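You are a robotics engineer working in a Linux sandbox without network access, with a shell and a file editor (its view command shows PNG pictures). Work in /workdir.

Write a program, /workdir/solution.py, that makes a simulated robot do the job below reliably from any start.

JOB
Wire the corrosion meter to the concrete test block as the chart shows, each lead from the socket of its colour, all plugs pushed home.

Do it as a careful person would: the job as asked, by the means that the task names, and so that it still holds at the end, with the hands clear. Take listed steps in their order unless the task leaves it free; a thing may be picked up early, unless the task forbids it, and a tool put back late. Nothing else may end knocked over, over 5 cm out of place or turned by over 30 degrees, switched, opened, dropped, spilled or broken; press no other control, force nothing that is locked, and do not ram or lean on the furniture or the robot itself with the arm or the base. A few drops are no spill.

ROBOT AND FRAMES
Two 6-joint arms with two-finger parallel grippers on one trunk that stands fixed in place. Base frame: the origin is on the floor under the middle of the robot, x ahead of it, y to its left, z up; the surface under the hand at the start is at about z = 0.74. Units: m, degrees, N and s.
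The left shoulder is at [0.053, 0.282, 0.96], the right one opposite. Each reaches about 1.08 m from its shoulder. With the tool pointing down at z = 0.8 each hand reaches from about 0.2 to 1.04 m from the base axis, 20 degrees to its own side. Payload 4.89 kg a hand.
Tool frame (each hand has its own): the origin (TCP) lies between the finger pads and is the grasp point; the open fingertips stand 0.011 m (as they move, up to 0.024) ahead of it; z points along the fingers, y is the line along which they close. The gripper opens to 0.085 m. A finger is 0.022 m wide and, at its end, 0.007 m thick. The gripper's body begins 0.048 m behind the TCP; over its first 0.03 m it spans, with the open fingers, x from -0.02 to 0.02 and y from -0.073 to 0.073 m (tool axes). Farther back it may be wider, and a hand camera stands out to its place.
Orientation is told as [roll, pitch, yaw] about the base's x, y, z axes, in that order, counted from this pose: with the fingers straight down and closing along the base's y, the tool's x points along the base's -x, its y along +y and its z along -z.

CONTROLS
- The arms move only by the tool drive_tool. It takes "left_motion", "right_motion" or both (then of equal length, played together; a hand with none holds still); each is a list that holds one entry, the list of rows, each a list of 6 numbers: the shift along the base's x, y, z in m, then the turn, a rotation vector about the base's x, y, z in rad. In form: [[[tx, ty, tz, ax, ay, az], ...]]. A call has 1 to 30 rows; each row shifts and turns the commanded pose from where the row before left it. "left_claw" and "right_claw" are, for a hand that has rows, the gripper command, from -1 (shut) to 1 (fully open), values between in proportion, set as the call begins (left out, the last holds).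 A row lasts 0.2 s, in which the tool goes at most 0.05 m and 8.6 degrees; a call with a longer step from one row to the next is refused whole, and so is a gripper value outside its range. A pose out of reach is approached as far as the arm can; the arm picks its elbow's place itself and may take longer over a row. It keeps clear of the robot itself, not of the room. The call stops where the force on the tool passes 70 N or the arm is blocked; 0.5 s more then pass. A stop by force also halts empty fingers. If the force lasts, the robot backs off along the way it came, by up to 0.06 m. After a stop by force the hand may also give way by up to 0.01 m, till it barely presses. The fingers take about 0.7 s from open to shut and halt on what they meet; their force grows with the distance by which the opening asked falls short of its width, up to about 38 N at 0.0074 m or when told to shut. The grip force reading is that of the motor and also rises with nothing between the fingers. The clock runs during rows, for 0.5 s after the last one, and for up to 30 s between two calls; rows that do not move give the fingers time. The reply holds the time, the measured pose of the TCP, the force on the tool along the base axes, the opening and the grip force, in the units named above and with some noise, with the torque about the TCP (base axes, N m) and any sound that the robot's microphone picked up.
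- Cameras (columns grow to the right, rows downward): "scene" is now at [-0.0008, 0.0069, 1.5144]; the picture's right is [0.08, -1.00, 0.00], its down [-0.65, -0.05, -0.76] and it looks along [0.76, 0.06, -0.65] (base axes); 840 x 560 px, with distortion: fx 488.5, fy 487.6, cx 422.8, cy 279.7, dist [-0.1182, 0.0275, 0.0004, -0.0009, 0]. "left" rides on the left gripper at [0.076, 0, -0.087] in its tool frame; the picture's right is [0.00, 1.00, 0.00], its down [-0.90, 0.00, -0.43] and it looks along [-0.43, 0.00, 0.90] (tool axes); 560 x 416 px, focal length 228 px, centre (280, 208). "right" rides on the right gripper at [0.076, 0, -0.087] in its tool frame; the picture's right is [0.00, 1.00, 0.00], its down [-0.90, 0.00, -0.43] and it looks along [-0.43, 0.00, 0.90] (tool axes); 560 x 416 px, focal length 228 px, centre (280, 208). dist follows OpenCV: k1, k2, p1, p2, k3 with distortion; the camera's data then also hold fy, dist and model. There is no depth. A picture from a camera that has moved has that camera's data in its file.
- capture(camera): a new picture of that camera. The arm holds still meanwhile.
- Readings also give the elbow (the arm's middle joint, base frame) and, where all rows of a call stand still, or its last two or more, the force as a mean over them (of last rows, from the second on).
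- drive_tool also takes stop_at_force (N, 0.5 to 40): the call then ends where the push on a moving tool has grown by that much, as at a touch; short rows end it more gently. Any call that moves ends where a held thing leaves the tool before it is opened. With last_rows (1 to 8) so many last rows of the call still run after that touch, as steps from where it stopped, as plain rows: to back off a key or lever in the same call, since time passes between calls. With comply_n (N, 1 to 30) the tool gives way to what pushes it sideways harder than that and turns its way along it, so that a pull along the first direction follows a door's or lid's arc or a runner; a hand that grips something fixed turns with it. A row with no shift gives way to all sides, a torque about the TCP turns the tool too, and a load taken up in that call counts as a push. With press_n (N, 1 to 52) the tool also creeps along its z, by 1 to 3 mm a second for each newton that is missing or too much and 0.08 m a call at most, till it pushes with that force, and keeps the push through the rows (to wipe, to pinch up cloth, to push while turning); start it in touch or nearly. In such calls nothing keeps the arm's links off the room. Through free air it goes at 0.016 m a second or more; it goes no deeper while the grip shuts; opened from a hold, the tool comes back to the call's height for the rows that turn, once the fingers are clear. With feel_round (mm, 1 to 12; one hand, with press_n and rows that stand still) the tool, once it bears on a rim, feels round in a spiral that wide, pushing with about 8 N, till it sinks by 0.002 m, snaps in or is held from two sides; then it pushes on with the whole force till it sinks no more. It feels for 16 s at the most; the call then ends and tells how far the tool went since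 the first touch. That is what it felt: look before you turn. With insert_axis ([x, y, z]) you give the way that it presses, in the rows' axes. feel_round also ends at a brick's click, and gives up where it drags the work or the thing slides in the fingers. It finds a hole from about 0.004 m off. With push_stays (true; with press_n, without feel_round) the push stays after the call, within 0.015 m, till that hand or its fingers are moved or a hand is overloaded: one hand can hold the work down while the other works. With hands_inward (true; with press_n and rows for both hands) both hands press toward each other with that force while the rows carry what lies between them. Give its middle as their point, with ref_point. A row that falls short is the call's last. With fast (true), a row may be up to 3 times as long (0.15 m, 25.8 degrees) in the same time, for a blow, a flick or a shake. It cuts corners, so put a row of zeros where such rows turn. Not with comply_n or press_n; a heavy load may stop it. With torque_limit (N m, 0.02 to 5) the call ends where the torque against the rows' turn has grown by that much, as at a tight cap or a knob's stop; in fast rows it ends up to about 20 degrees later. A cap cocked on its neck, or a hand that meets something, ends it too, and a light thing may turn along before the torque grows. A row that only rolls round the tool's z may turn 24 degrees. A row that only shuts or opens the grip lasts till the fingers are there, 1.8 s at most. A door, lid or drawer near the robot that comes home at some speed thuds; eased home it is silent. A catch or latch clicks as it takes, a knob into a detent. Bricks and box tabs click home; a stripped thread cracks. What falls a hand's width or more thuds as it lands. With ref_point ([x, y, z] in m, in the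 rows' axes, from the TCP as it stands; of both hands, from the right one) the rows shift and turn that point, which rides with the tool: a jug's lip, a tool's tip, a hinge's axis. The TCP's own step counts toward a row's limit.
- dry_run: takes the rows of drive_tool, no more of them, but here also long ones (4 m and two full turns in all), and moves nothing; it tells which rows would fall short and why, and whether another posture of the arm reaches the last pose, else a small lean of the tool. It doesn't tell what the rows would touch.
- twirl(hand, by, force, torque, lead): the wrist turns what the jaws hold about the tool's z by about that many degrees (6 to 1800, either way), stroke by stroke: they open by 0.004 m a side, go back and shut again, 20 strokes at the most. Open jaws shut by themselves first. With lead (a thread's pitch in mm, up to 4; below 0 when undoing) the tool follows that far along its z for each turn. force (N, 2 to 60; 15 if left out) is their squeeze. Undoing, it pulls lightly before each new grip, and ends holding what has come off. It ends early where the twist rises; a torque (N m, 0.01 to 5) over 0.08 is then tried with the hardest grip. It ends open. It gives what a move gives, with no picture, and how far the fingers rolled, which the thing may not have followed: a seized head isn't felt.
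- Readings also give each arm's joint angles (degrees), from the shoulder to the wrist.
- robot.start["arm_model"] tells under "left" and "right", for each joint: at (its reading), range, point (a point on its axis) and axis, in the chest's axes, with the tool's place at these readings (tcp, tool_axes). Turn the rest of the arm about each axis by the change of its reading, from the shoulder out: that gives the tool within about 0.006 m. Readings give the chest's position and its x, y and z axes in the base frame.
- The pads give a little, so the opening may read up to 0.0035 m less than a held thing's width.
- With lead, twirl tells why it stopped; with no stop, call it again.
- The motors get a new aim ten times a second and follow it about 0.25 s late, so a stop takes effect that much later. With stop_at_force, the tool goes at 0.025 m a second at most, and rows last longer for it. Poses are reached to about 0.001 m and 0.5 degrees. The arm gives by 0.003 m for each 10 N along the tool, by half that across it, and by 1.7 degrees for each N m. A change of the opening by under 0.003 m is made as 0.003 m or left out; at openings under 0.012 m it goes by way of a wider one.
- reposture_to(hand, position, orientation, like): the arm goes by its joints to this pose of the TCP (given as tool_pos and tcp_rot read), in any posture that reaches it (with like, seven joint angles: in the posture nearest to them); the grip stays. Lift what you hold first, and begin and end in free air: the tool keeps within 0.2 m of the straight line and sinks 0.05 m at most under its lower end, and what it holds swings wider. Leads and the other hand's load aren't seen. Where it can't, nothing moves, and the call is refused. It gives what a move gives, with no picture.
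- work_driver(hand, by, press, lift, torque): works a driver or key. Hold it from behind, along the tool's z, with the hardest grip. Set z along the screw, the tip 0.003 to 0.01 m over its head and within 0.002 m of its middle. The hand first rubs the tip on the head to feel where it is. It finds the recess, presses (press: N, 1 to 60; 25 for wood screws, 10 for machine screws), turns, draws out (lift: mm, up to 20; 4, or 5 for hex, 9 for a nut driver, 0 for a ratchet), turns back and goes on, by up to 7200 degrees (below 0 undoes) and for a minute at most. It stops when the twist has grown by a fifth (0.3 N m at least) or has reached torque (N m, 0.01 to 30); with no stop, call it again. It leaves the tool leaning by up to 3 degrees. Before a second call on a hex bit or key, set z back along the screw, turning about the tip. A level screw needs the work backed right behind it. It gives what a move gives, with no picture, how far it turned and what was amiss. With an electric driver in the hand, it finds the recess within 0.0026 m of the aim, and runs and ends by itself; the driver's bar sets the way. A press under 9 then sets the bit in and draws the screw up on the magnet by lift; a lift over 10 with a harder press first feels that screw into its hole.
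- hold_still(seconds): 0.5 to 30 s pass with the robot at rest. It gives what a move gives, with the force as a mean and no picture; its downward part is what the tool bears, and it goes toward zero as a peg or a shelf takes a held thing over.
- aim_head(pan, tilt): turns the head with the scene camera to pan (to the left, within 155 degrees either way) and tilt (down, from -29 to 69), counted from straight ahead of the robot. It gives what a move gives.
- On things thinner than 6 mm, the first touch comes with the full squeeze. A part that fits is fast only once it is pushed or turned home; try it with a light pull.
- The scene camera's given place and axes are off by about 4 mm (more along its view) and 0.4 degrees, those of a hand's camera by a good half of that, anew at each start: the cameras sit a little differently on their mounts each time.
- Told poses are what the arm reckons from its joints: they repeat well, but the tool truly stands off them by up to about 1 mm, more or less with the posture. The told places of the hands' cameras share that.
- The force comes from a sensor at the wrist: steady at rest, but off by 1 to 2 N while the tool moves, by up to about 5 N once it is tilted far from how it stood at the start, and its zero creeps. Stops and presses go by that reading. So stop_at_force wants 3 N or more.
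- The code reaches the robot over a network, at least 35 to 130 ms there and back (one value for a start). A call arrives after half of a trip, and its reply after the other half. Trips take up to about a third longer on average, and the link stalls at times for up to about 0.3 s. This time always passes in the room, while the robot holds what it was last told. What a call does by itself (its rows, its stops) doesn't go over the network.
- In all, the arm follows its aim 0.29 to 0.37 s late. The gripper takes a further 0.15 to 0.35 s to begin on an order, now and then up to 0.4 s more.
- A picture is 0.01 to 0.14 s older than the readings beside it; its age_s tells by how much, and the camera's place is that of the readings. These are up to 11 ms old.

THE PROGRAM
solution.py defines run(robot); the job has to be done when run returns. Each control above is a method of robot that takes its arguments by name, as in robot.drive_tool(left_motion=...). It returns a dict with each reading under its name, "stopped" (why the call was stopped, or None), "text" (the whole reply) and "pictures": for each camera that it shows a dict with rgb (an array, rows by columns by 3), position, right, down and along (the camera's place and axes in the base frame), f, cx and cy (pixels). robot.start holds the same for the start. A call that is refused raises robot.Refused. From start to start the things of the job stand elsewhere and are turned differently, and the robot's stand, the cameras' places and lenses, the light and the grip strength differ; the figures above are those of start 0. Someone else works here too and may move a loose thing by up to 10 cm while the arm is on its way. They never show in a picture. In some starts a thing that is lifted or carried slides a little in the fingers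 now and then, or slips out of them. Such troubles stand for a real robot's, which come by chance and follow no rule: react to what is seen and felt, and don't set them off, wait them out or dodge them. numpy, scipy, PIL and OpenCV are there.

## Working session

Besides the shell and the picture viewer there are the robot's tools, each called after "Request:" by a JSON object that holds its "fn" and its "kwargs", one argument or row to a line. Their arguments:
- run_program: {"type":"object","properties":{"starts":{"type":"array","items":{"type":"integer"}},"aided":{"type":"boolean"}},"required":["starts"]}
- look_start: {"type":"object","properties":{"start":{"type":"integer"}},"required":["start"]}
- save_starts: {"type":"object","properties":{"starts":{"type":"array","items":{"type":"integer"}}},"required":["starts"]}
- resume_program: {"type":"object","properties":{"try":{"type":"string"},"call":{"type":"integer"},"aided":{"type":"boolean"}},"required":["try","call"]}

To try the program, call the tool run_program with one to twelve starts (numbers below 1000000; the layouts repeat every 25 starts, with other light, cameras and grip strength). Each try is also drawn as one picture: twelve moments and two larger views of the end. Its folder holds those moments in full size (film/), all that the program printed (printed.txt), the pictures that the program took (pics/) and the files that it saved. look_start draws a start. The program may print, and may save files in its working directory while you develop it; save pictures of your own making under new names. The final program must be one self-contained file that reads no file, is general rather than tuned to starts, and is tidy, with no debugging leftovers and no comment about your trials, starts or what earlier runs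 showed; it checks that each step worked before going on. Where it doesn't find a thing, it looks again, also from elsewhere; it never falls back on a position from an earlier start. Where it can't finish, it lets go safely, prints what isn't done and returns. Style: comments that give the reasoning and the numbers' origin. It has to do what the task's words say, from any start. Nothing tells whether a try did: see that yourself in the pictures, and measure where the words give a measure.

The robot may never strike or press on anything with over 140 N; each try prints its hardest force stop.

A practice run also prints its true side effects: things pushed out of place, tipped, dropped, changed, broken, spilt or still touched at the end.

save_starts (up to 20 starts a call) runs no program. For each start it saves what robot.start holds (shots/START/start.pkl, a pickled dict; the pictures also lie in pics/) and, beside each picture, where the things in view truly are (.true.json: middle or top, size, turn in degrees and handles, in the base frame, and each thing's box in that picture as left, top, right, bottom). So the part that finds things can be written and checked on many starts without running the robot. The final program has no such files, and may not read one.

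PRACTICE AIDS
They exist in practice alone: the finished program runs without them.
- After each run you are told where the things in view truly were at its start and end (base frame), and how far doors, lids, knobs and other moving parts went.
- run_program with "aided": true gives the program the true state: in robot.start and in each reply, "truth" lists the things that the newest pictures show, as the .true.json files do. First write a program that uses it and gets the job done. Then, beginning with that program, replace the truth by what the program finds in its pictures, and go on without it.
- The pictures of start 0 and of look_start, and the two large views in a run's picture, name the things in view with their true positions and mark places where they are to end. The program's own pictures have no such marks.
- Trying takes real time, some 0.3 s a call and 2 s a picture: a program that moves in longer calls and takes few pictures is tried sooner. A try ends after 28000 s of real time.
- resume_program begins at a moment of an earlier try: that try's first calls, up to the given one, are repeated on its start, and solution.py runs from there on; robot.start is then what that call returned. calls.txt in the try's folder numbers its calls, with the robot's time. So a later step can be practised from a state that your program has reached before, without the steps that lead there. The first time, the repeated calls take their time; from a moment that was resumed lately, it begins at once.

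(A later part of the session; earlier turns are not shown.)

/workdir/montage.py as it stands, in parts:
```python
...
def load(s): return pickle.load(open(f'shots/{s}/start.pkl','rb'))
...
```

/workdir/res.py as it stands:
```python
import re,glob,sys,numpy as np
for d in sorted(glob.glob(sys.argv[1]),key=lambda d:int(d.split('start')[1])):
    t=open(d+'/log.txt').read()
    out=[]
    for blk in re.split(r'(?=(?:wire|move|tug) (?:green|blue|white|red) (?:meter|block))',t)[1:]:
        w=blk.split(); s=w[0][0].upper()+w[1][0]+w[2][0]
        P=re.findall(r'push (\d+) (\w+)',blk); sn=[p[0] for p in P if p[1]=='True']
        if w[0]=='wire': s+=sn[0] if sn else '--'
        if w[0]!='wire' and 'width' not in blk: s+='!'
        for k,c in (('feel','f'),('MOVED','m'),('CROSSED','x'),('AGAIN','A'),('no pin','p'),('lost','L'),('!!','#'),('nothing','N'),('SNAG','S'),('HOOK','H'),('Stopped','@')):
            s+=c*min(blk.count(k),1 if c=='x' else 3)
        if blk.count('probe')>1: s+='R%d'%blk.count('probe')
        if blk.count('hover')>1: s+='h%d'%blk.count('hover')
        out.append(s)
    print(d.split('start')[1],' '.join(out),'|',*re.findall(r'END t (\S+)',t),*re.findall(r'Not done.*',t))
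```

Request:
{"fn": "run_program", "kwargs": {
  "starts": [10011,10014,10002,10008,10003,10006,10019,10007,10021,10023,10024,10005],
  "aided": true
}}

```text
start 10011: the program ran to its end; ended at 648 s after 272 calls; force stops 0; side effects: none; picture: runs/017_start10011/film.png
truly, at the start (base frame, m): meter lead middle [0.683, -0.079, 0.742]; banana plug middle [0.727, 0.208, 0.746], turned 50.0 degrees; banana plug middle [0.68, -0.371, 0.746], turned 73.0 degrees; meter lead middle [0.785, 0.069, 0.742]; banana plug middle [0.77, 0.362, 0.746], turned 68.0 degrees; banana plug middle [0.801, -0.223, 0.746], turned 81.0 degrees; meter lead middle [0.649, 0.009, 0.742]; banana plug middle [0.668, 0.301, 0.746], turned 58.0 degrees; banana plug middle [0.632, -0.284, 0.746], turned 87.0 degrees; meter lead middle [0.763, -0.133, 0.743]; banana plug middle [0.809, 0.156, 0.747], turned -108.0 degrees; banana plug middle [0.745, -0.426, 0.746], turned 105.0 degrees; spool spacer middle [0.67, 0.491, 0.747], turned 90.0 degrees; guard rod middle [0.876, 0.472, 0.818], turned 90.0 degrees; spool spacer middle [0.735, 0.522, 0.747], turned 90.0 degrees; spool spacer middle [0.67, 0.553, 0.747], turned 90.0 degrees
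truly, at the end (base frame, m): meter lead middle [0.703, -0.055, 0.757]; banana plug middle [0.808, 0.16, 0.79], turned 88.0 degrees; banana plug middle [0.808, -0.26, 0.79], turned -162.0 degrees; meter lead middle [0.707, -0.098, 0.758]; banana plug middle [0.808, 0.11, 0.79], turned 83.0 degrees; banana plug middle [0.808, -0.31, 0.79], turned 91.0 degrees; meter lead middle [0.661, -0.051, 0.759]; banana plug middle [0.808, 0.06, 0.79], turned -64.0 degrees; banana plug middle [0.808, -0.16, 0.79], turned 149.0 degrees; meter lead middle [0.72, -0.126, 0.762]; banana plug middle [0.808, 0.01, 0.79], turned 29.0 degrees; banana plug middle [0.808, -0.21, 0.79], turned 80.0 degrees; spool spacer middle [0.67, 0.491, 0.747], turned 90.0 degrees; guard rod middle [0.876, 0.472, 0.818], turned 90.0 degrees
END t 648.0 [4, 4]

start 10014: the program ran to its end; ended at 683 s after 283 calls; force stops 0; side effects: none; picture: runs/017_start10014/film.png
truly, at the start (base frame, m): meter lead middle [0.723, 0.061, 0.742]; banana plug middle [0.746, 0.353, 0.746], turned 80.0 degrees; banana plug middle [0.7, -0.231, 0.746], turned 67.0 degrees; meter lead middle [0.802, 0.005, 0.743]; banana plug middle [0.801, 0.295, 0.746], turned -143.0 degrees; banana plug middle [0.816, -0.284, 0.749], turned 1.0 degrees; meter lead middle [0.656, 0.084, 0.742]; banana plug middle [0.649, 0.377, 0.746], turned 68.0 degrees; banana plug middle [0.664, -0.209, 0.746], turned 95.0 degrees; meter lead middle [0.787, -0.08, 0.744]; banana plug middle [0.785, 0.208, 0.746], turned -27.0 degrees; banana plug middle [0.811, -0.37, 0.746], turned 135.0 degrees; spool spacer middle [0.719, 0.542, 0.747], turned 90.0 degrees
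truly, at the end (base frame, m): meter lead middle [0.75, 0.0, 0.76]; banana plug middle [0.857, 0.211, 0.79], turned 64.0 degrees; banana plug middle [0.858, -0.209, 0.79], turned -135.0 degrees; meter lead middle [0.755, -0.051, 0.758]; banana plug middle [0.857, 0.161, 0.79], turned -66.0 degrees; banana plug middle [0.858, -0.259, 0.79], turned -173.0 degrees; meter lead middle [0.711, 0.0, 0.759]; banana plug middle [0.857, 0.111, 0.79], turned 32.0 degrees; banana plug middle [0.858, -0.109, 0.79], turned 169.0 degrees; meter lead middle [0.78, -0.094, 0.756]; banana plug middle [0.857, 0.061, 0.79], turned 69.0 degrees; banana plug middle [0.858, -0.159, 0.79], turned 97.0 degrees; spool spacer middle [0.719, 0.542, 0.747], turned 90.0 degrees; guard rod middle [0.925, 0.523, 0.818], turned 90.0 degrees
END t 683.0 [4, 4]

start 10002: the program ran to its end; ended at 822 s after 333 calls; force stops 0; side effects: none; picture: runs/017_start10002/film.png
truly, at the start (base frame, m): meter lead middle [0.815, 0.071, 0.743]; banana plug middle [0.78, 0.359, 0.746], turned -142.0 degrees; banana plug middle [0.861, -0.215, 0.746], turned -34.0 degrees; meter lead middle [0.827, -0.034, 0.743]; banana plug middle [0.803, 0.256, 0.749], turned -166.0 degrees; banana plug middle [0.842, -0.325, 0.746], turned 6.0 degrees; meter lead middle [0.685, 0.114, 0.742]; banana plug middle [0.696, 0.407, 0.746], turned 64.0 degrees; banana plug middle [0.675, -0.179, 0.746], turned 92.0 degrees; meter lead middle [0.77, -0.022, 0.742]; banana plug middle [0.734, 0.268, 0.746], turned 73.0 degrees; banana plug middle [0.806, -0.313, 0.746], turned 133.0 degrees; spool spacer middle [0.719, 0.542, 0.747], turned 90.0 degrees; guard rod middle [0.925, 0.523, 0.818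], turned 90.0 degrees
truly, at the end (base frame, m): meter lead middle [0.756, 0.004, 0.758]; banana plug middle [0.857, 0.211, 0.79], turned 87.0 degrees; banana plug middle [0.858, -0.209, 0.79], turned -150.0 degrees; meter lead middle [0.756, -0.051, 0.758]; banana plug middle [0.857, 0.161, 0.79], turned 68.0 degrees; banana plug middle [0.858, -0.259, 0.79], turned -144.0 degrees; meter lead middle [0.713, 0.014, 0.759]; banana plug middle [0.857, 0.111, 0.79], turned 54.0 degrees; banana plug middle [0.858, -0.109, 0.79], turned 119.0 degrees; meter lead middle [0.747, -0.031, 0.762]; banana plug middle [0.857, 0.061, 0.79], turned 77.0 degrees; banana plug middle [0.858, -0.159, 0.79], turned 89.0 degrees; spool spacer middle [0.719, 0.542, 0.747], turned 90.0 degrees; guard rod middle [0.925, 0.523, 0.818], turned 90.0 degrees
END t 821.8 [4, 4]

start 10008: the program ran to its end; ended at 715 s after 307 calls; force stops 0; side effects: none; picture: runs/017_start10008/film.png
truly, at the start (base frame, m): meter lead middle [0.654, -0.039, 0.743]; banana plug middle [0.644, 0.25, 0.746], turned 174.0 degrees; banana plug middle [0.667, -0.33, 0.746], turned -5.0 degrees; meter lead middle [0.767, -0.173, 0.742]; banana plug middle [0.784, 0.119, 0.746], turned 57.0 degrees; banana plug middle [0.75, -0.466, 0.746], turned 82.0 degrees; meter lead middle [0.637, -0.134, 0.743]; banana plug middle [0.651, 0.154, 0.75], turned 9.0 degrees; banana plug middle [0.634, -0.424, 0.746], turned -91.0 degrees; meter lead middle [0.742, -0.005, 0.742]; banana plug middle [0.758, 0.288, 0.746], turned 63.0 degrees; banana plug middle [0.725, -0.297, 0.746], turned 123.0 degrees
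truly, at the end (base frame, m): meter lead middle [0.702, -0.101, 0.759]; banana plug middle [0.808, 0.11, 0.79], turned 34.0 degrees; banana plug middle [0.808, -0.31, 0.79], turned -136.0 degrees; meter lead middle [0.714, -0.163, 0.757]; banana plug middle [0.808, 0.06, 0.79], turned -75.0 degrees; banana plug middle [0.808, -0.36, 0.79], turned -28.0 degrees; meter lead middle [0.663, -0.107, 0.757]; banana plug middle [0.808, 0.01, 0.79], turned 16.0 degrees; banana plug middle [0.808, -0.21, 0.79], turned 112.0 degrees; meter lead middle [0.697, -0.086, 0.762]; banana plug middle [0.808, -0.04, 0.79], turned 76.0 degrees; banana plug middle [0.808, -0.26, 0.79], turned 104.0 degrees; spool spacer middle [0.67, 0.441, 0.747], turned 90.0 degrees; guard rod middle [0.876, 0.421, 0.818], turned 90.0 degrees
END t 714.6 [4, 4]

start 10003: the program ran to its end; ended at 781 s after 328 calls; force stops 0; side effects: none; picture: runs/017_start10003/film.png
truly, at the start (base frame, m): meter lead middle [0.639, 0.025, 0.743]; banana plug middle [0.672, 0.315, 0.746], turned 24.0 degrees; banana plug middle [0.604, -0.264, 0.746], turned 175.0 degrees; meter lead middle [0.79, 0.046, 0.744]; banana plug middle [0.812, 0.337, 0.746], turned 3.0 degrees; banana plug middle [0.784, -0.246, 0.749], turned -177.0 degrees; meter lead middle [0.644, -0.096, 0.743]; banana plug middle [0.628, 0.195, 0.746], turned -46.0 degrees; banana plug middle [0.662, -0.388, 0.746], turned 108.0 degrees; meter lead middle [0.788, -0.108, 0.743]; banana plug middle [0.781, 0.182, 0.747], turned -93.0 degrees; banana plug middle [0.802, -0.398, 0.746], turned 2.0 degrees; guard rod middle [0.876, 0.472, 0.818], turned 90.0 degrees
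truly, at the end (base frame, m): meter lead middle [0.7, -0.051, 0.767]; banana plug middle [0.808, 0.16, 0.79], turned 125.0 degrees; banana plug middle [0.808, -0.26, 0.79], turned 104.0 degrees; meter lead middle [0.704, -0.1, 0.762]; banana plug middle [0.808, 0.11, 0.79], turned 77.0 degrees; banana plug middle [0.808, -0.31, 0.79], turned -91.0 degrees; meter lead middle [0.667, -0.073, 0.759]; banana plug middle [0.808, 0.06, 0.79], turned 59.0 degrees; banana plug middle [0.808, -0.16, 0.79], turned 101.0 degrees; meter lead middle [0.672, -0.124, 0.758]; banana plug middle [0.808, 0.01, 0.79], turned 32.0 degrees; banana plug middle [0.808, -0.21, 0.79], turned 116.0 degrees; spool spacer middle [0.67, 0.491, 0.747], turned 90.0 degrees; guard rod middle [0.876, 0.472, 0.818], turned 90.0 degrees
END t 781.3 [4, 4]

start 10006: the program ran to its end; ended at 1126 s after 434 calls; force stops 0; side effects: none; picture: runs/017_start10006/film.png
truly, at the start (base frame, m): meter lead middle [0.7, -0.168, 0.742]; banana plug middle [0.662, 0.123, 0.746], turned 92.0 degrees; banana plug middle [0.739, -0.458, 0.746], turned 79.0 degrees; meter lead middle [0.775, -0.059, 0.742]; banana plug middle [0.771, 0.233, 0.746], turned 8.0 degrees; banana plug middle [0.774, -0.348, 0.746], turned 166.0 degrees; meter lead middle [0.612, -0.113, 0.742]; banana plug middle [0.624, 0.18, 0.746], turned 64.0 degrees; banana plug middle [0.601, -0.406, 0.746], turned 92.0 degrees; meter lead middle [0.766, -0.155, 0.743]; banana plug middle [0.724, 0.134, 0.746], turned 19.0 degrees; banana plug middle [0.81, -0.444, 0.746], turned 176.0 degrees; spool spacer middle [0.67, 0.491, 0.747], turned 90.0 degrees; spool spacer middle [0.735, 0.522, 0.747],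 turned 90.0 degrees; spool spacer middle [0.67, 0.553, 0.747], turned 90.0 degrees
truly, at the end (base frame, m): meter lead middle [0.706, -0.052, 0.755]; banana plug middle [0.808, 0.16, 0.79], turned -9.0 degrees; banana plug middle [0.808, -0.26, 0.79], turned 133.0 degrees; meter lead middle [0.694, -0.149, 0.754]; banana plug middle [0.739, 0.073, 0.77], turned -39.0 degrees; banana plug middle [0.808, -0.31, 0.79], turned -96.0 degrees; meter lead middle [0.69, -0.003, 0.762]; banana plug middle [0.808, 0.06, 0.79], turned 86.0 degrees; banana plug middle [0.808, -0.16, 0.79], turned 108.0 degrees; meter lead middle [0.726, -0.019, 0.762]; banana plug middle [0.808, 0.01, 0.79], turned 90.0 degrees; banana plug middle [0.808, -0.21, 0.79], turned 138.0 degrees; guard rod middle [0.876, 0.471, 0.818], turned 90.0 degrees
END t 1125.5 [3, 4]

start 10019: the program ran to its end; ended at 643 s after 263 calls; force stops 0; side effects: none; picture: runs/017_start10019/film.png
truly, at the start (base frame, m): meter lead middle [0.757, -0.092, 0.742]; banana plug middle [0.708, 0.197, 0.746], turned 107.0 degrees; banana plug middle [0.805, -0.381, 0.746], turned 98.0 degrees; meter lead middle [0.713, -0.076, 0.744]; banana plug middle [0.666, 0.21, 0.746], turned -21.0 degrees; banana plug middle [0.764, -0.361, 0.747], turned -75.0 degrees; meter lead middle [0.627, -0.209, 0.742]; banana plug middle [0.614, 0.084, 0.746], turned 69.0 degrees; banana plug middle [0.639, -0.502, 0.746], turned 96.0 degrees; meter lead middle [0.741, -0.259, 0.742]; banana plug middle [0.717, 0.028, 0.746], turned -66.0 degrees; banana plug middle [0.764, -0.549, 0.746], turned -180.0 degrees; spool spacer middle [0.67, 0.391, 0.747], turned 90.0 degrees; guard rod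 middle [0.876, 0.371, 0.818], turned 90.0 degrees; spool spacer middle [0.735, 0.422, 0.747], turned 90.0 degrees; spool spacer middle [0.67, 0.453, 0.747], turned 90.0 degrees
truly, at the end (base frame, m): meter lead middle [0.708, -0.148, 0.757]; banana plug middle [0.808, 0.06, 0.79], turned 75.0 degrees; banana plug middle [0.808, -0.36, 0.79], turned -95.0 degrees; meter lead middle [0.709, -0.213, 0.761]; banana plug middle [0.808, 0.01, 0.79], turned 84.0 degrees; banana plug middle [0.808, -0.41, 0.79], turned -165.0 degrees; meter lead middle [0.663, -0.159, 0.759]; banana plug middle [0.808, -0.04, 0.79], turned 86.0 degrees; banana plug middle [0.808, -0.26, 0.79], turned 147.0 degrees; meter lead middle [0.702, -0.233, 0.76]; banana plug middle [0.808, -0.09, 0.79], turned 82.0 degrees; banana plug middle [0.808, -0.31, 0.79], turned 123.0 degrees; spool spacer middle [0.67, 0.391, 0.747], turned 90.0 degrees; guard rod middle [0.876, 0.371, 0.818], turned 90.0 degrees
END t 642.6 [4, 4]

start 10007: the program ran to its end; ended at 752 s after 313 calls; force stops 0; side effects: none; picture: runs/017_start10007/film.png
truly, at the start (base frame, m): meter lead middle [0.66, -0.025, 0.742]; banana plug middle [0.657, 0.265, 0.746], turned -55.0 degrees; banana plug middle [0.657, -0.316, 0.746], turned -23.0 degrees; meter lead middle [0.793, -0.03, 0.742]; banana plug middle [0.805, 0.263, 0.746], turned 58.0 degrees; banana plug middle [0.78, -0.322, 0.746], turned 82.0 degrees; meter lead middle [0.61, -0.194, 0.742]; banana plug middle [0.638, 0.088, 0.746], turned -28.0 degrees; banana plug middle [0.604, -0.482, 0.746], turned 101.0 degrees; meter lead middle [0.725, -0.079, 0.742]; banana plug middle [0.745, 0.213, 0.746], turned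 62.0 degrees; banana plug middle [0.705, -0.371, 0.746], turned 122.0 degrees
truly, at the end (base frame, m): meter lead middle [0.7, -0.102, 0.76]; banana plug middle [0.808, 0.11, 0.79], turned 101.0 degrees; banana plug middle [0.808, -0.31, 0.79], turned -167.0 degrees; meter lead middle [0.704, -0.153, 0.758]; banana plug middle [0.808, 0.06, 0.79], turned 80.0 degrees; banana plug middle [0.808, -0.36, 0.79], turned 22.0 degrees; meter lead middle [0.662, -0.103, 0.761]; banana plug middle [0.808, 0.01, 0.79], turned 75.0 degrees; banana plug middle [0.808, -0.21, 0.79], turned -137.0 degrees; meter lead middle [0.687, -0.105, 0.76]; banana plug middle [0.808, -0.04, 0.79], turned 79.0 degrees; banana plug middle [0.808, -0.26, 0.79], turned 120.0 degrees; spool spacer middle [0.67, 0.441, 0.747], turned 90.0 degrees; guard rod middle [0.876, 0.422, 0.818], turned 90.0 degrees
END t 752.2 [4, 4]

start 10021: the program ran to its end; ended at 680 s after 287 calls; force stops 0; side effects: none; picture: runs/017_start10021/film.png
truly, at the start (base frame, m): meter lead middle [0.704, 0.048, 0.742]; banana plug middle [0.735, 0.339, 0.746], turned 127.0 degrees; banana plug middle [0.672, -0.243, 0.746], turned 68.0 degrees; meter lead middle [0.779, 0.006, 0.742]; banana plug middle [0.778, 0.299, 0.746], turned 59.0 degrees; banana plug middle [0.78, -0.287, 0.746], turned 84.0 degrees; meter lead middle [0.641, -0.1, 0.742]; banana plug middle [0.646, 0.193, 0.746], turned 70.0 degrees; banana plug middle [0.637, -0.393, 0.746], turned 92.0 degrees; meter lead middle [0.744, -0.144, 0.743]; banana plug middle [0.663, 0.133, 0.747], turned -59.0 degrees; banana plug middle [0.788, -0.433, 0.746], turned 174.0 degrees; spool spacer middle [0.67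, 0.491, 0.747], turned 90.0 degrees; guard rod middle [0.876, 0.471, 0.818], turned 90.0 degrees
truly, at the end (base frame, m): meter lead middle [0.702, -0.055, 0.759]; banana plug middle [0.808, 0.16, 0.79], turned -36.0 degrees; banana plug middle [0.808, -0.26, 0.79], turned 111.0 degrees; meter lead middle [0.702, -0.098, 0.759]; banana plug middle [0.808, 0.11, 0.79], turned -69.0 degrees; banana plug middle [0.808, -0.31, 0.79], turned 0.0 degrees; meter lead middle [0.662, -0.056, 0.759]; banana plug middle [0.808, 0.06, 0.79], turned 78.0 degrees; banana plug middle [0.808, -0.16, 0.79], turned 154.0 degrees; meter lead middle [0.694, -0.141, 0.758]; banana plug middle [0.808, 0.01, 0.79], turned 67.0 degrees; banana plug middle [0.808, -0.21, 0.79], turned 155.0 degrees; spool spacer middle [0.67, 0.491, 0.747], turned 90.0 degrees; guard rod middle [0.876, 0.471, 0.818], turned 90.0 degrees
END t 679.9 [4, 4]

start 10023: the program ran to its end; ended at 698 s after 295 calls; force stops 0; side effects: none; picture: runs/017_start10023/film.png
truly, at the start (base frame, m): meter lead middle [0.724, -0.173, 0.743]; banana plug middle [0.677, 0.115, 0.746], turned 16.0 degrees; banana plug middle [0.766, -0.462, 0.746], turned 166.0 degrees; meter lead middle [0.733, 0.046, 0.743]; banana plug middle [0.709, 0.333, 0.746], turned -8.0 degrees; banana plug middle [0.762, -0.242, 0.746], turned -126.0 degrees; meter lead middle [0.64, -0.138, 0.742]; banana plug middle [0.637, 0.155, 0.746], turned 67.0 degrees; banana plug middle [0.643, -0.431, 0.746], turned 94.0 degrees; meter lead middle [0.753, -0.032, 0.743]; banana plug middle [0.768, 0.259, 0.746], turned 85.0 degrees; banana plug middle [0.73, -0.323, 0.746], turned 130.0 degrees
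truly, at the end (base frame, m): meter lead middle [0.703, -0.056, 0.758]; banana plug middle [0.808, 0.16, 0.79], turned 82.0 degrees; banana plug middle [0.808, -0.26, 0.79], turned -170.0 degrees; meter lead middle [0.711, -0.108, 0.757]; banana plug middle [0.808, 0.11, 0.79], turned 35.0 degrees; banana plug middle [0.808, -0.31, 0.79], turned -64.0 degrees; meter lead middle [0.663, -0.05, 0.759]; banana plug middle [0.808, 0.06, 0.79], turned 71.0 degrees; banana plug middle [0.808, -0.16, 0.79], turned -111.0 degrees; meter lead middle [0.673, -0.074, 0.757]; banana plug middle [0.808, 0.01, 0.79], turned 73.0 degrees; banana plug middle [0.808, -0.21, 0.79], turned 21.0 degrees; spool spacer middle [0.67, 0.491, 0.747], turned 90.0 degrees; guard rod middle [0.876, 0.471, 0.818], turned 90.0 degrees
END t 698.2 [4, 4]

start 10024: the program ran to its end; ended at 704 s after 292 calls; force stops 0; side effects: none; picture: runs/017_start10024/film.png
truly, at the start (base frame, m): meter lead middle [0.675, -0.125, 0.742]; banana plug middle [0.68, 0.168, 0.746], turned 82.0 degrees; banana plug middle [0.67, -0.418, 0.746], turned 69.0 degrees; meter lead middle [0.726, 0.015, 0.742]; banana plug middle [0.767, 0.303, 0.746], turned -11.0 degrees; banana plug middle [0.689, -0.274, 0.746], turned -34.0 degrees; meter lead middle [0.61, -0.031, 0.742]; banana plug middle [0.612, 0.262, 0.746], turned 66.0 degrees; banana plug middle [0.607, -0.324, 0.746], turned 93.0 degrees; meter lead middle [0.763, -0.148, 0.742]; banana plug middle [0.721, 0.134, 0.747], turned -72.0 degrees; banana plug middle [0.772, -0.434, 0.746], turned -146.0 degrees
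truly, at the end (base frame, m): meter lead middle [0.701, -0.054, 0.76]; banana plug middle [0.808, 0.16, 0.79], turned 105.0 degrees; banana plug middle [0.808, -0.26, 0.79], turned 121.0 degrees; meter lead middle [0.704, -0.096, 0.758]; banana plug middle [0.808, 0.11, 0.79], turned 81.0 degrees; banana plug middle [0.808, -0.31, 0.79], turned -136.0 degrees; meter lead middle [0.661, -0.051, 0.76]; banana plug middle [0.808, 0.06, 0.79], turned 54.0 degrees; banana plug middle [0.808, -0.16, 0.79], turned 139.0 degrees; meter lead middle [0.664, -0.111, 0.759]; banana plug middle [0.808, 0.01, 0.79], turned 66.0 degrees; banana plug middle [0.808, -0.21, 0.79], turned 116.0 degrees; guard rod middle [0.876, 0.472, 0.818], turned 90.0 degrees
END t 704.0 [4, 4]

start 10005: the program ran to its end; ended at 638 s after 271 calls; force stops 0; side effects: none; picture: runs/017_start10005/film.png
truly, at the start (base frame, m): meter lead middle [0.732, -0.156, 0.744]; banana plug middle [0.667, 0.118, 0.746], turned -73.0 degrees; banana plug middle [0.784, -0.438, 0.746], turned -78.0 degrees; meter lead middle [0.737, 0.003, 0.743]; banana plug middle [0.714, 0.295, 0.746], turned 59.0 degrees; banana plug middle [0.738, -0.288, 0.746], turned -70.0 degrees; meter lead middle [0.631, -0.014, 0.742]; banana plug middle [0.629, 0.279, 0.746], turned 67.0 degrees; banana plug middle [0.634, -0.307, 0.746], turned 94.0 degrees; meter lead middle [0.703, -0.103, 0.743]; banana plug middle [0.701, 0.189, 0.746], turned 45.0 degrees; banana plug middle [0.706, -0.394, 0.746], turned 162.0 degrees; guard rod middle [0.876, 0.472, 0.818], turned 90.0 degrees; spool spacer middle [0.67, 0.491, 0.747], turned 90.0 degrees; spool spacer middle [0.735, 0.522, 0.747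], turned 90.0 degrees; spool spacer middle [0.67, 0.553, 0.747], turned 90.0 degrees
truly, at the end (base frame, m): meter lead middle [0.702, -0.058, 0.759]; banana plug middle [0.808, 0.16, 0.79], turned 44.0 degrees; banana plug middle [0.808, -0.26, 0.79], turned 175.0 degrees; meter lead middle [0.711, -0.087, 0.76]; banana plug middle [0.808, 0.11, 0.79], turned 87.0 degrees; banana plug middle [0.808, -0.31, 0.79], turned 168.0 degrees; meter lead middle [0.661, -0.051, 0.759]; banana plug middle [0.808, 0.06, 0.79], turned 34.0 degrees; banana plug middle [0.808, -0.16, 0.79], turned -140.0 degrees; meter lead middle [0.692, -0.098, 0.76]; banana plug middle [0.808, 0.01, 0.79], turned 99.0 degrees; banana plug middle [0.808, -0.21, 0.79], turned -179.0 degrees; guard rod middle [0.876, 0.472, 0.818], turned 90.0 degrees
END t 638.2 [4, 4]
```

```bash
cd /workdir; python3 res.py 'runs/017*'; cat runs/017_start10006/log.txt | cut -c1-170 | grep -v 'gap\|push\|probe True' | sed -n 4,120p
```

```text
10002 Mgb Mbm Mbb Mrb Wwb20 Wrm20 Wwm20 Wrb28 Wgb20 Mgm Wbm28xH Mgm! Mgm! Tgm Wbb28 Wgm20 | 821.8
10003 Mgb Mbm Mbb Mbm Mrm Mrb Wwb34fH Wrm20f Wwm20 Wrb20H Wgb28 Wbm28m Wgm28f Wbb28fH | 781.3
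10005 Mgm Mbb Mgb Wwb20 Wrm28f Wwm28 Wrb20 Wgb20 Wbm28f Wgm20 Wbb20 | 638.2
10006 Mgm Mbm Mbb Mrb Wwb20 Wrm40fmA Wwm20 Wrb34f Wgb28 Wbb20f TbmN TbmN Mbmxh2 Mbm Tbm Wgm34fAHH Wbm--mph2 MbmSHHH@ | 1125.5 Not done: the blue lead isn't plugged into the meter
10007 Mgb Mbm Mbb Mbm Mrm Wwb20 Wrm20mH Wwm28xH Wrb20 Wgb34f Wbm34fm Wgm28fm Wbb34f | 752.2
10008 Mgb Mrb Mbm Mbb Wwb28 Wrm28 Wwm20 Wrb34f Wgb20 Wbm34fmR2 Wgm34fm Wbb34f | 714.6
10011 Mbb Mbm Mrm Wwb20f Wrm20 Wwm20 Wrb20 Wgb20 Wbm20fmH Wgm28f Wbb20 | 648.0
10014 Mgb Mbm Mbb Mrb Wwb34f Wrm20 Wwm20 Wrb20 Wgb20 Wbm20 Wgm20 Wbb20 | 683.0
10019 Mgb Mbb Wwb20 Wrm20 Wwm34fH Wrb20f Wgb20 Wbm40fm Wgm20 Wbb20 | 642.6
10021 Mgb Mbb Mbm Mrb Wwb20 Wrm20 Wwm28 Wrb20 Wgb28 Wbm28fm Wgm20 Wbb20 | 679.9
10023 Mgm Mgb Mbb Mrm Wwb28f Wrm20fm Wwm28fmH Wrb34f Wgb20 Wbm34fm Wgm20f Wbb20 | 698.2
10024 Mgm Mbb Mbm Mrb Wwb20H Wrm28H Wwm20 Wrb20 Wgb20f Wbm20fmH Wgm20fm Wbb20 | 704.0
[13][14]move green meter [0.663 0.117] 98 s0.98  out -0.042 of 8
[15]   hover [0.6639 0.1195] 97 s0.93 
   short -0.0005 width 0.0128
   to [0.659 0.206 0.77 ]
[16][17]move blue meter [0.772 0.228] 89 s0.99  out 0.118 of 8
[18]   hover [0.7717 0.2277] 90 s1.00 
   short 0.0006 width 0.032
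   to [0.703 0.231 0.768]
[19][20]move blue block [ 0.774 -0.345] -83 s1.00  out 0.034 of 8
[21]   hover [ 0.7738 -0.3445] -83 s1.00 
   short -0.0001 width 0.032
   to [ 0.672 -0.368  0.768]
[22][23]move red block [ 0.809 -0.441] -79 s1.00  out 0.230 of 8
[24]   hover [ 0.8097 -0.4399] -80 s1.00 
   short -0.0002 width 0.032
   to [ 0.722 -0.443  0.768]
[25][26]wire white block [ 0.6   -0.403] -93 s0.99  out 0.243 of 8
[27]   hover [ 0.5998 -0.4016] -92 s1.00 
   short -0.0008 width 0.0128
[28]   hold [ 2.3 -0.6 -2.1  2.7] [ 0.4 -0.6  0.1 -1. ] s0.72  
[31][32]wire red meter [0.724 0.128] 98 s0.91  out 0.119 of 7
[33]   hover [0.7262 0.1307] 98 s0.78 
   short 0.0002 width 0.0128
[34]   hold [ 1.2 -1.7 -0.1 -0.6] [ 0.8 -1.7  0.2 -5.3] s0.70 MOVED 
[35]   probe False [ 0.6 -0.4 -0.5] [-0.1 -0.2  0.4]
   feel False [ 7.5 -0.9 -1.6] [-0.1 -0.7 -0.5] [0.5, -15.4, 0.5]
   AGAIN red
   short 0.0000 width 0.0136
[38][39]wire white meter [0.625 0.179] 89 s0.99  out 0.119 of 5
[40]   hover [0.6262 0.1805] 89 s0.97 
   short 0.0008 width 0.0128
[41]   hold [ 2.9 -1.7 -2.5  3. ] [ 0.3 -1.7  0.1 -1.4] s0.47  
[44][45]wire red block [ 0.739 -0.441] -87 s1.00  out 0.231 of 4
[46]   hover [ 0.7384 -0.4402] -88 s1.00 
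   short -0.0006 width 0.0128
[47]   hold [-0.7 -0.5  0.3 -1.4] [-0.2 -0.5 -0.1 -1.2] s0.88  
[48]   probe False [6.3 0.1 0.2] [ 0.  -0.1 -0.7]
   feel False [13.4  0.2  1. ] [-0.5 -0.2 -0.1] [0.0, -12.0, -0.1]
[50][51]wire green block [ 0.725 -0.361] -83 s0.99  out 0.101 of 3
[52]   hover [ 0.7241 -0.3602] -84 s0.97 
   short -0.0001 width 0.0131
[53]   hold [ 0.7 -0.5  0.   2.4] [ 0.6 -0.5  0.2  1.6] s0.89  
[56][57]wire blue block [ 0.691 -0.356] -97 s1.00  out 0.046 of 2
[58]   hover [ 0.6901 -0.3557] -97 s1.00 
   short 0.0011 width 0.0128
[59]   hold [-0.4 -0.4  0.3  2.4] [-0.1 -0.4  0.   2.4] s0.88  
[60]   probe False [ 2.7 -0.1 -1.2] [ 0.3  0.7 -2. ]
   feel True [18.6 -0.5  0.3] [-1.5  1.6  0.4] [2.6, -11.7, -1.2]
[62][63][64][65][66][67]tug blue meter nothing of 1
   spot [ 0.744 -0.092  0.742] -176 end [0.82  0.085 0.79 ] of 77
[68]   spot [ 0.665 -0.237  0.742] 107 end [0.82  0.085 0.79 ] of 4
[69]   short 0.0008 width 0.0019
[70][71][72][73][74][75]tug blue meter nothing of 1
   spot [ 0.747 -0.098  0.742] -169 end [0.82  0.085 0.79 ] of 71
[76]   spot [ 0.663 -0.236  0.742] 83 end [0.82  0.085 0.79 ] of 36
[77]   short 0.0004 width 0.0019
[78][79]move blue meter [0.785 0.001] 64 s0.98  out -0.108 of 2
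[80]   hover [7.876e-01 4.000e-04] 83 s0.86 CROSSED
[81]   hover [0.7885 0.0009] 82 s0.88 CROSSED
   short -0.0001 width 0.0
[82][83]move blue meter [0.801 0.012] 71 s0.99  out -0.097 of 2
[84]   hover [0.8027 0.0125] 86 s0.84 
   short 0.0010 width 0.0147
[85][86]tug blue meter [0.81  0.022] 73 s0.88  out -0.087 of 2
   spot [ 0.788 -0.042  0.742] -141 end [0.81  0.022 0.746] of 204
[87]   short -0.0003 width 0.0016
[88][89]wire green meter [0.658 0.203] 91 s0.98  out 0.043 of 2
[90]   hover [0.6594 0.205 ] 91 s0.95 
   short 0.0005 width 0.0128
[91]   hold [ 1.3 -1.7  0.1  0.7] [ 1.4 -1.7  0.4 -2.6] s0.84  
[92]   probe False [ 5.9 -0.4 -0.1] [ 0.  -0.4  0.5]
   feel False [12.9 -0.   0.6] [-6.3  0.5 -6.2] [-1.0, -11.9, 0.3]
   HOOK [0.805 0.161 0.846] [-2.4  0.1  2.4]
   AGAIN red
   short -0.0000 width 0.0136
   HOOK [0.805 0.009 0.824] [0.2 0.3 1.1]
[95][96]wire blue meter [ 0.761 -0.063] 59 s1.00  out -0.173 of 1
[97]   hover [ 0.7619 -0.0556] 42 s0.92 
[98]   hover [ 0.7629 -0.0567] 48 s0.96 
   short 0.0012 width 0.0128
[99]   hold [  0.1  -1.6   1.2 -12.6] s0.83 no pin
   hold [  0.1  -1.6   1.2 -12.6] [  0.1  -1.6   1.2 -12.6] s0.83 MOVED 
[100][101]move blue meter [ 0.762 -0.048] -21 s1.00  out -0.158 of 1
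[102]   hover [ 0.7633 -0.0472] -20 s0.99 
   short 0.0002 width 0.032
   to [0.718 0.189 0.768]
   SNAG [ 0.2 -3.5  1.1]
   HOOK [0.728 0.11  0.852] [-0.1 -4.7 -1.3]
   HOOK [0.728 0.1   0.899] [ 0.8 -2.9 -1.7]
   HOOK [0.732 0.095 0.906] [ 0.1 -2.9 -2.7]
   HOOK [0.73  0.094 0.907] [ 0.1 -3.6 -3.2]
   HOOK [0.73  0.094 0.908] [ 0.  -3.5 -3.6]
   HOOK [0.73  0.093 0.908] [ 0.2 -3.4 -3.7]
   HOOK [0.731 0.093 0.908] [ 0.1 -2.9 -2.9]
   HOOK [0.73  0.094 0.908] [ 0.1 -4.  -3.7]
Stopped: a cord is caught on the left hand
Not done: the blue lead isn't plugged into the meter
END t 1125.5 calls 434 [['green', 'red', 'white'], ['blue', 'green', 'red', 'white']]
```

```bash
cd /workdir && cat > sv.py <<'EOF'
# sv.py TRYDIR cols scale n n n ... : montage of logged shots
import sys,glob,pickle,cv2,numpy as np
d=sys.argv[1]; cols=int(sys.argv[2]); k=float(sys.argv[3]); ims=[]
for n in sys.argv[4:]:
    f=glob.glob(f'{d}/shot{int(n):03d}_*.pkl')[0]; p=pickle.load(open(f,'rb'))
    im=cv2.imdecode(p['png'],1)[...,::-1].copy(); im=cv2.resize(im,None,fx=k,fy=k,interpolation=cv2.INTER_CUBIC)
    cv2.putText(im,f.split('/')[-1][4:-4],(5,18),0,0.55,(0,255,255),1); ims.append(im)
while len(ims)%cols: ims.append(ims[0]*0)
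cv2.imwrite('v/a.png',np.vstack([np.hstack(ims[i:i+cols]) for i in range(0,len(ims),cols)]))
EOF
python3 sv.py runs/017_start10006 3 1 25 31 38 44 50 56 62 78 95
```

```text
(no output)
```

View /workdir/v/a.png

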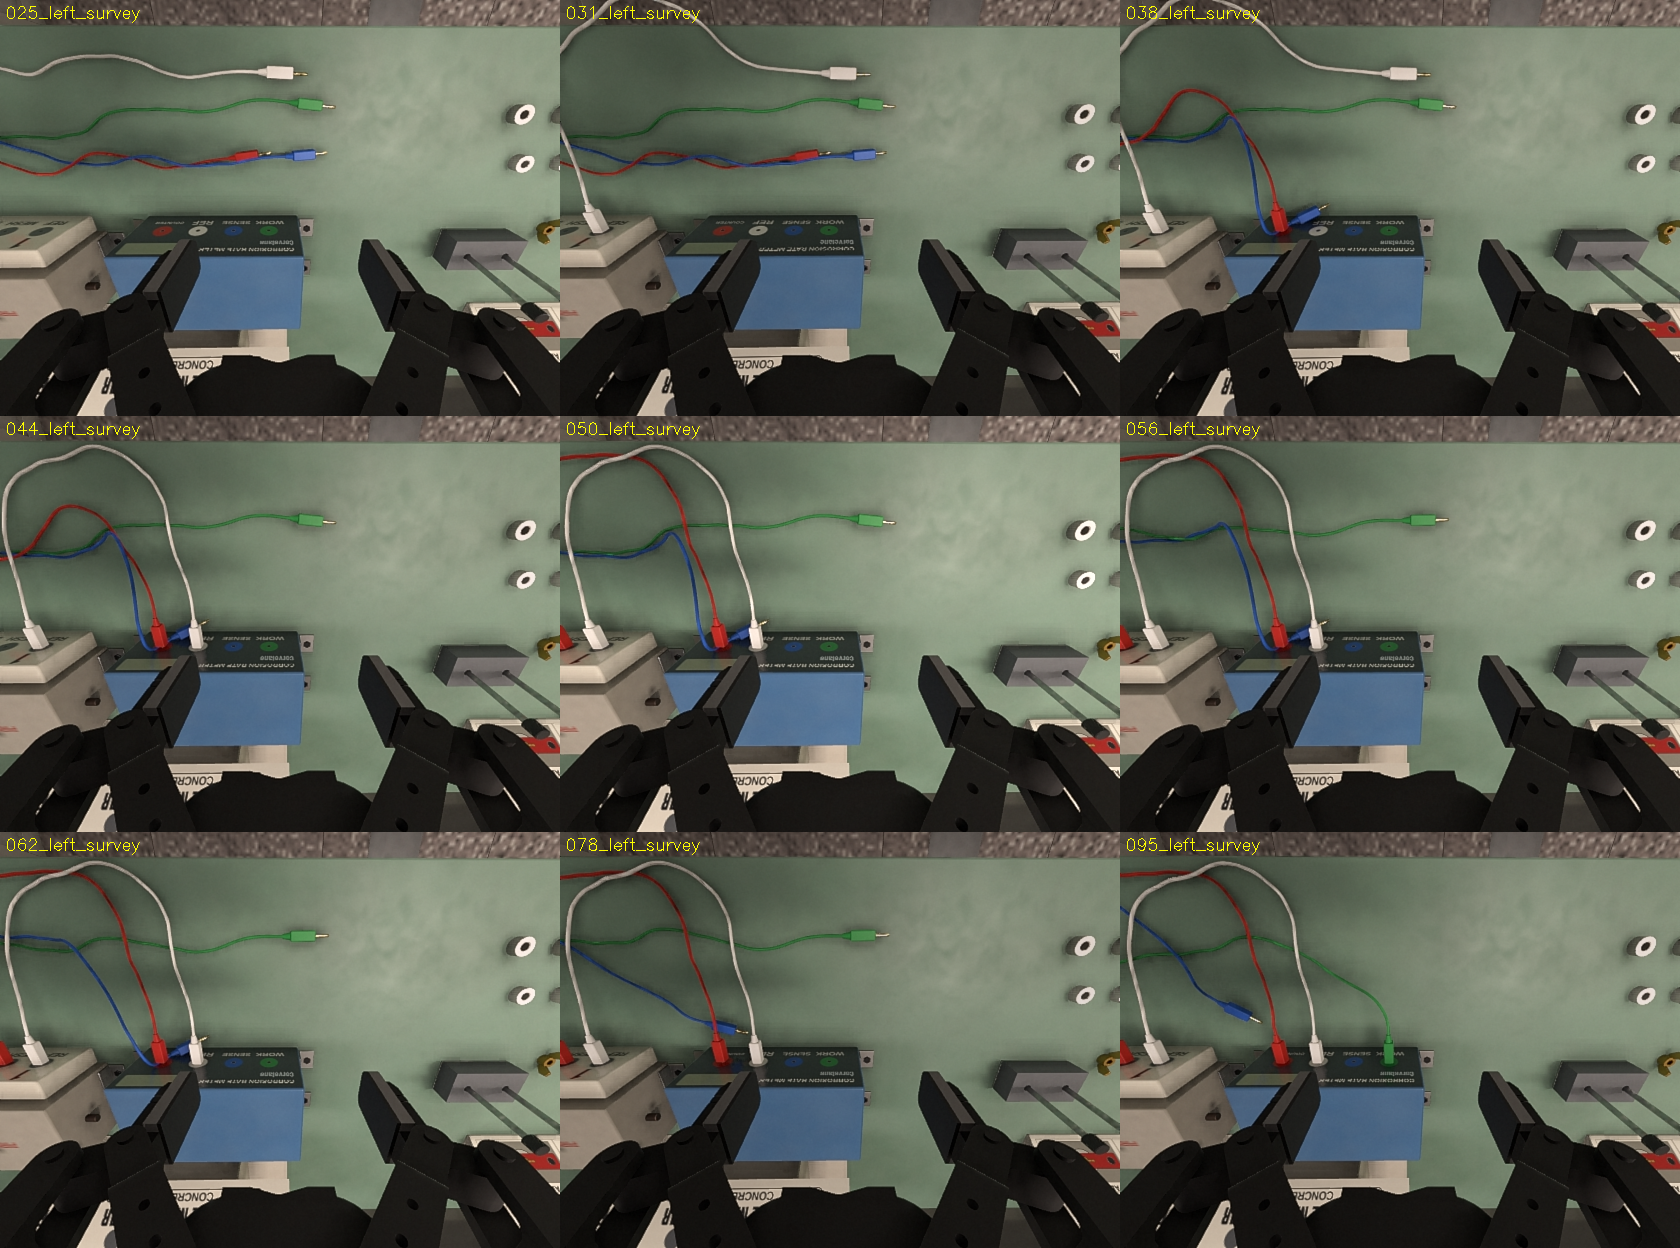

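```bash
cd /workdir && python3 sv.py runs/017_start10006 3 1 33 34 35 36 37 94; grep -n -A12 'wire red meter' runs/017_start10006/log.txt | cut -c1-150; grep -h -B0 'gap red' runs/017_start10006/log.txt | tr '\n' ' '
```

```text
28:[31][32]wire red meter [0.724 0.128] 98 s0.91  out 0.119 of 7
29-[33]   hover [0.7262 0.1307] 98 s0.78 
30-   short 0.0002 width 0.0128
31-[34]   hold [ 1.2 -1.7 -0.1 -0.6] [ 0.8 -1.7  0.2 -5.3] s0.70 MOVED 
32-[35]   probe False [ 0.6 -0.4 -0.5] [-0.1 -0.2  0.4]
33-   feel False [ 7.5 -0.9 -1.6] [-0.1 -0.7 -0.5] [0.5, -15.4, 0.5]
34-   push 20 False [10.7 -1.2 -0.5] [ 0.7 -0.3  3.2]
35-   push 28 False [15.8 -1.   0.1] [-0.9  0.7  2.7]
36-   push 34 False [19.3 -1.1  0.6] [-0.3  0.5  2.6]
37-   push 40 True [20.7 -1.2  1.2] [-29.2   5.3   7.8]
38-   push 40 True [24.3 -1.4  0.9] [ 0.8 -1.1  2.7]
39-[36]   gap red [ 2.3 -0.4] s0.85
40-   AGAIN red
[36]   gap red [ 2.3 -0.4] s0.85 -- [37]   gap red [ 1.5 -0.7] s0.83 --    gap red [ 1.4 -0.6] s0.83 --    gap red [-0.2  0.3] s0.78 --    gap red [ 0.  -0.2] s0.76 --    gap red [-0.2 -0.2] s0.78 --    gap red [ 2.2 -0.2] s0.85 --    gap red [-0.3 -0.7] s0.80 
```

View /workdir/v/a.png

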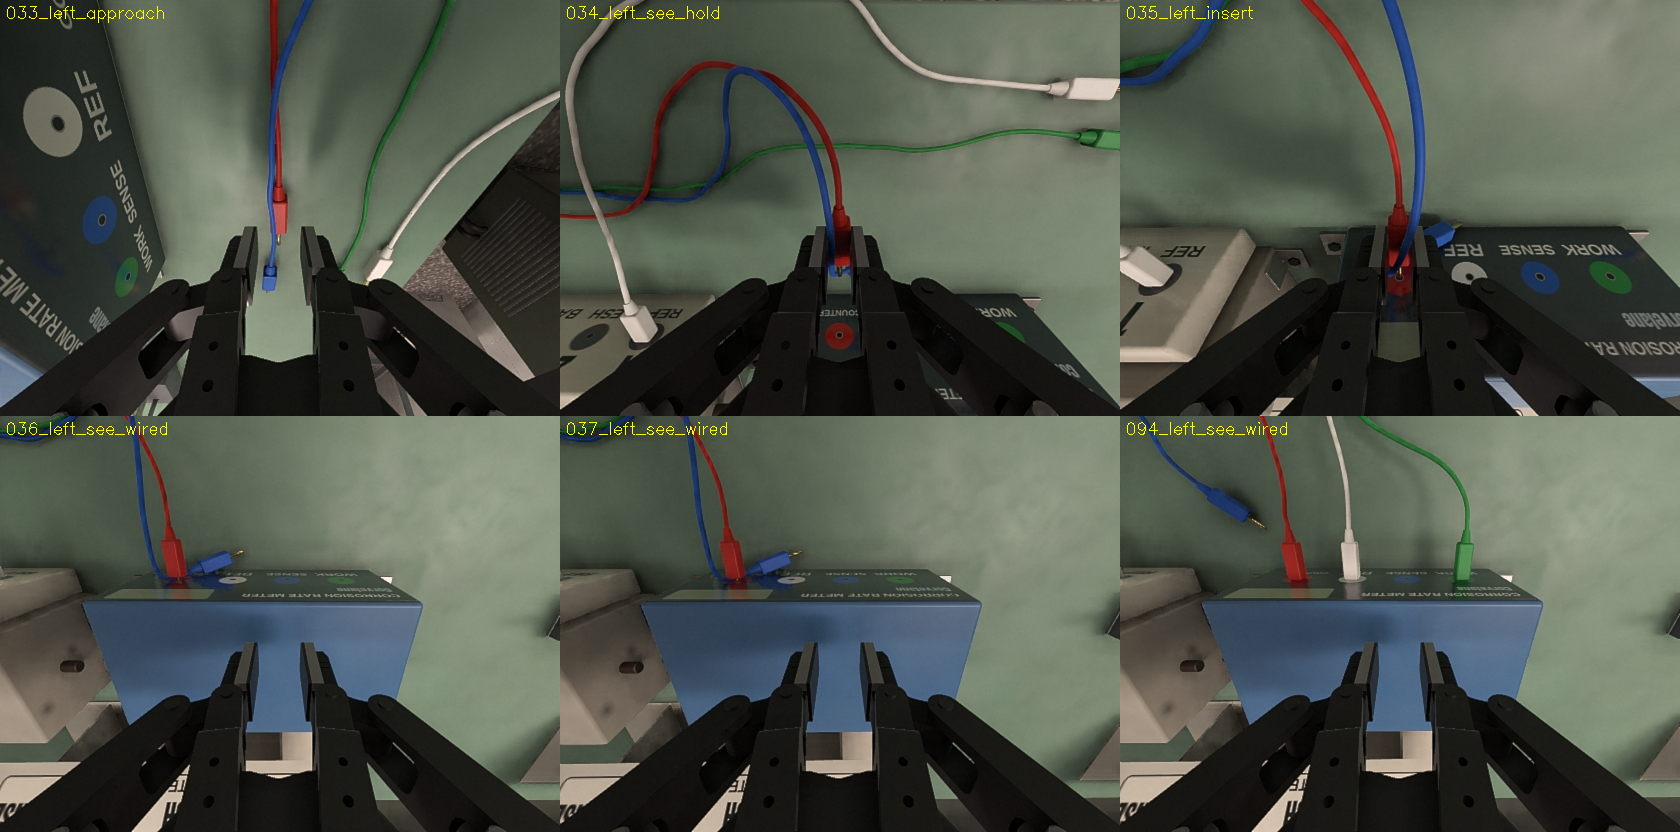

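```bash
cd /workdir && grep -h 'HOOK' runs/017*/log.txt | head -16; grep -A9 'wire blue meter' runs/017_start100{08,11,19,21,23,24}/log.txt | grep 'wire\|hold\|probe\|feel' | cut -d/ -f2- | sed 's/log.txt//' | cut -c1-150; python3 sv.py runs/017_start10006 2 1 16 19 20 23
```

```text
   HOOK [0.851 0.16  0.819] [-2.6 -0.5  1.5]
   HOOK [ 0.805 -0.159  0.824] [-0.6  0.   0.6]
   HOOK [ 0.804 -0.21   0.836] [-4.  -1.   2.4]
   HOOK [ 0.805 -0.31   0.824] [-0.6 -0.1  0.5]
   HOOK [0.805 0.161 0.846] [-2.4  0.1  2.4]
   HOOK [0.805 0.009 0.824] [0.2 0.3 1.1]
   HOOK [0.728 0.11  0.852] [-0.1 -4.7 -1.3]
   HOOK [0.728 0.1   0.899] [ 0.8 -2.9 -1.7]
   HOOK [0.732 0.095 0.906] [ 0.1 -2.9 -2.7]
   HOOK [0.73  0.094 0.907] [ 0.1 -3.6 -3.2]
   HOOK [0.73  0.094 0.908] [ 0.  -3.5 -3.6]
   HOOK [0.73  0.093 0.908] [ 0.2 -3.4 -3.7]
   HOOK [0.731 0.093 0.908] [ 0.1 -2.9 -2.9]
   HOOK [0.73  0.094 0.908] [ 0.1 -4.  -3.7]
   HOOK [ 0.801 -0.04   0.863] [-2.6  0.7  2.9]
   HOOK [0.804 0.01  0.822] [-0.3  0.6  0.8]
017_start10008/:[55][56]wire blue meter [0.719 0.112] 87 s1.00  out 0.052 of 3
017_start10008/-[58]   hold [ 0.4 -0.1  0.2 -0.3] [ 1.  -0.1  0.3 -3. ] s0.89  
017_start10008/-[59]   probe True [ 5.5 -0.  -0.1] [-4.5  0.3  2.6]
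017_start10008/-[60]   hold [ 0.4  0.2  0.1 -0.3] [ 1.3  0.2  0.4 -4.7] s0.90 MOVED 
017_start10008/-[61]   probe False [ 3.3  0.6 -0.9] [ 0.9  0.6 -0.7]
017_start10008/-   feel False [13.3  2.   1.8] [3.1 0.  0.3] [-0.7, -16.1, -1.5]
017_start10011/:[52][53]wire blue meter [0.691 0.208] 88 s1.00  out 0.098 of 3
017_start10011/-[55]   hold [-0.5 -0.2  0.8 -1.5] [ 0.9 -0.2  0.2 -3.7] s0.91 MOVED 
017_start10011/-[56]   probe False [ 2.8 -0.  -1. ] [ 0.1 -0.5 -0.8]
017_start10011/-   feel False [15.5 -0.   0.5] [-2.7 -0.4 -0.8] [0.2, -13.5, -0.4]
017_start10019/:[49][50]wire blue meter [0.687 0.044] 93 s1.00  out 0.036 of 3
017_start10019/-[52]   hold [ 0.1 -0.4  0.1 -0.3] [ 1.2 -0.4  0.3 -5.6] s0.92 MOVED 
017_start10019/-[53]   probe False [ 2.4 -1.1 -1.1] [-0.6  0.2 -0.8]
017_start10019/-   feel False [ 9.1 -0.6 -1.2] [-1.3  0.7 -0.3] [0.4, -16.6, 0.5]
017_start10021/:[55][56]wire blue meter [0.69  0.212] 88 s1.00  out 0.102 of 3
017_start10021/-[58]   hold [ 0.2 -0.6  0.5 -1.2] [ 1.1 -0.6  0.3 -3.9] s0.86 MOVED 
017_start10021/-[59]   probe False [ 2.  -0.4 -0.6] [-2.  -0.8 -0.4]
017_start10021/-   feel False [10.1  0.5 -0.6] [-1.6 -0.5 -0.5] [-0.7, -15.4, -0.4]
017_start10023/:[55][56]wire blue meter [0.718 0.171] 90 s0.99  out 0.062 of 3
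017_start10023/-[58]   hold [-0.2 -0.1  0.5 -1.3] [ 0.8 -0.1  0.2 -5. ] s0.85 MOVED 
017_start10023/-[59]   probe False [ 3.   0.1 -1.8] [ 0.1  0.7 -2.7]
017_start10023/-   feel False [ 9.6  0.4 -1.5] [-0.7  0.8 -0.9] [-0.3, -17.0, 0.0]
017_start10024/:[55][56]wire blue meter [0.721 0.215] 85 s0.99  out 0.105 of 3
017_start10024/-[58]   hold [-0.4  0.3  0.5 -1.6] [ 0.6  0.3  0.2 -3.9] s0.91 MOVED 
017_start10024/-[59]   probe False [ 2.8  0.1 -1.2] [ 0.7 -1.3  0.4]
017_start10024/-   feel False [15.1  0.3  0.4] [-1.  -1.3  1.1] [0.1, -13.4, -0.4]
```

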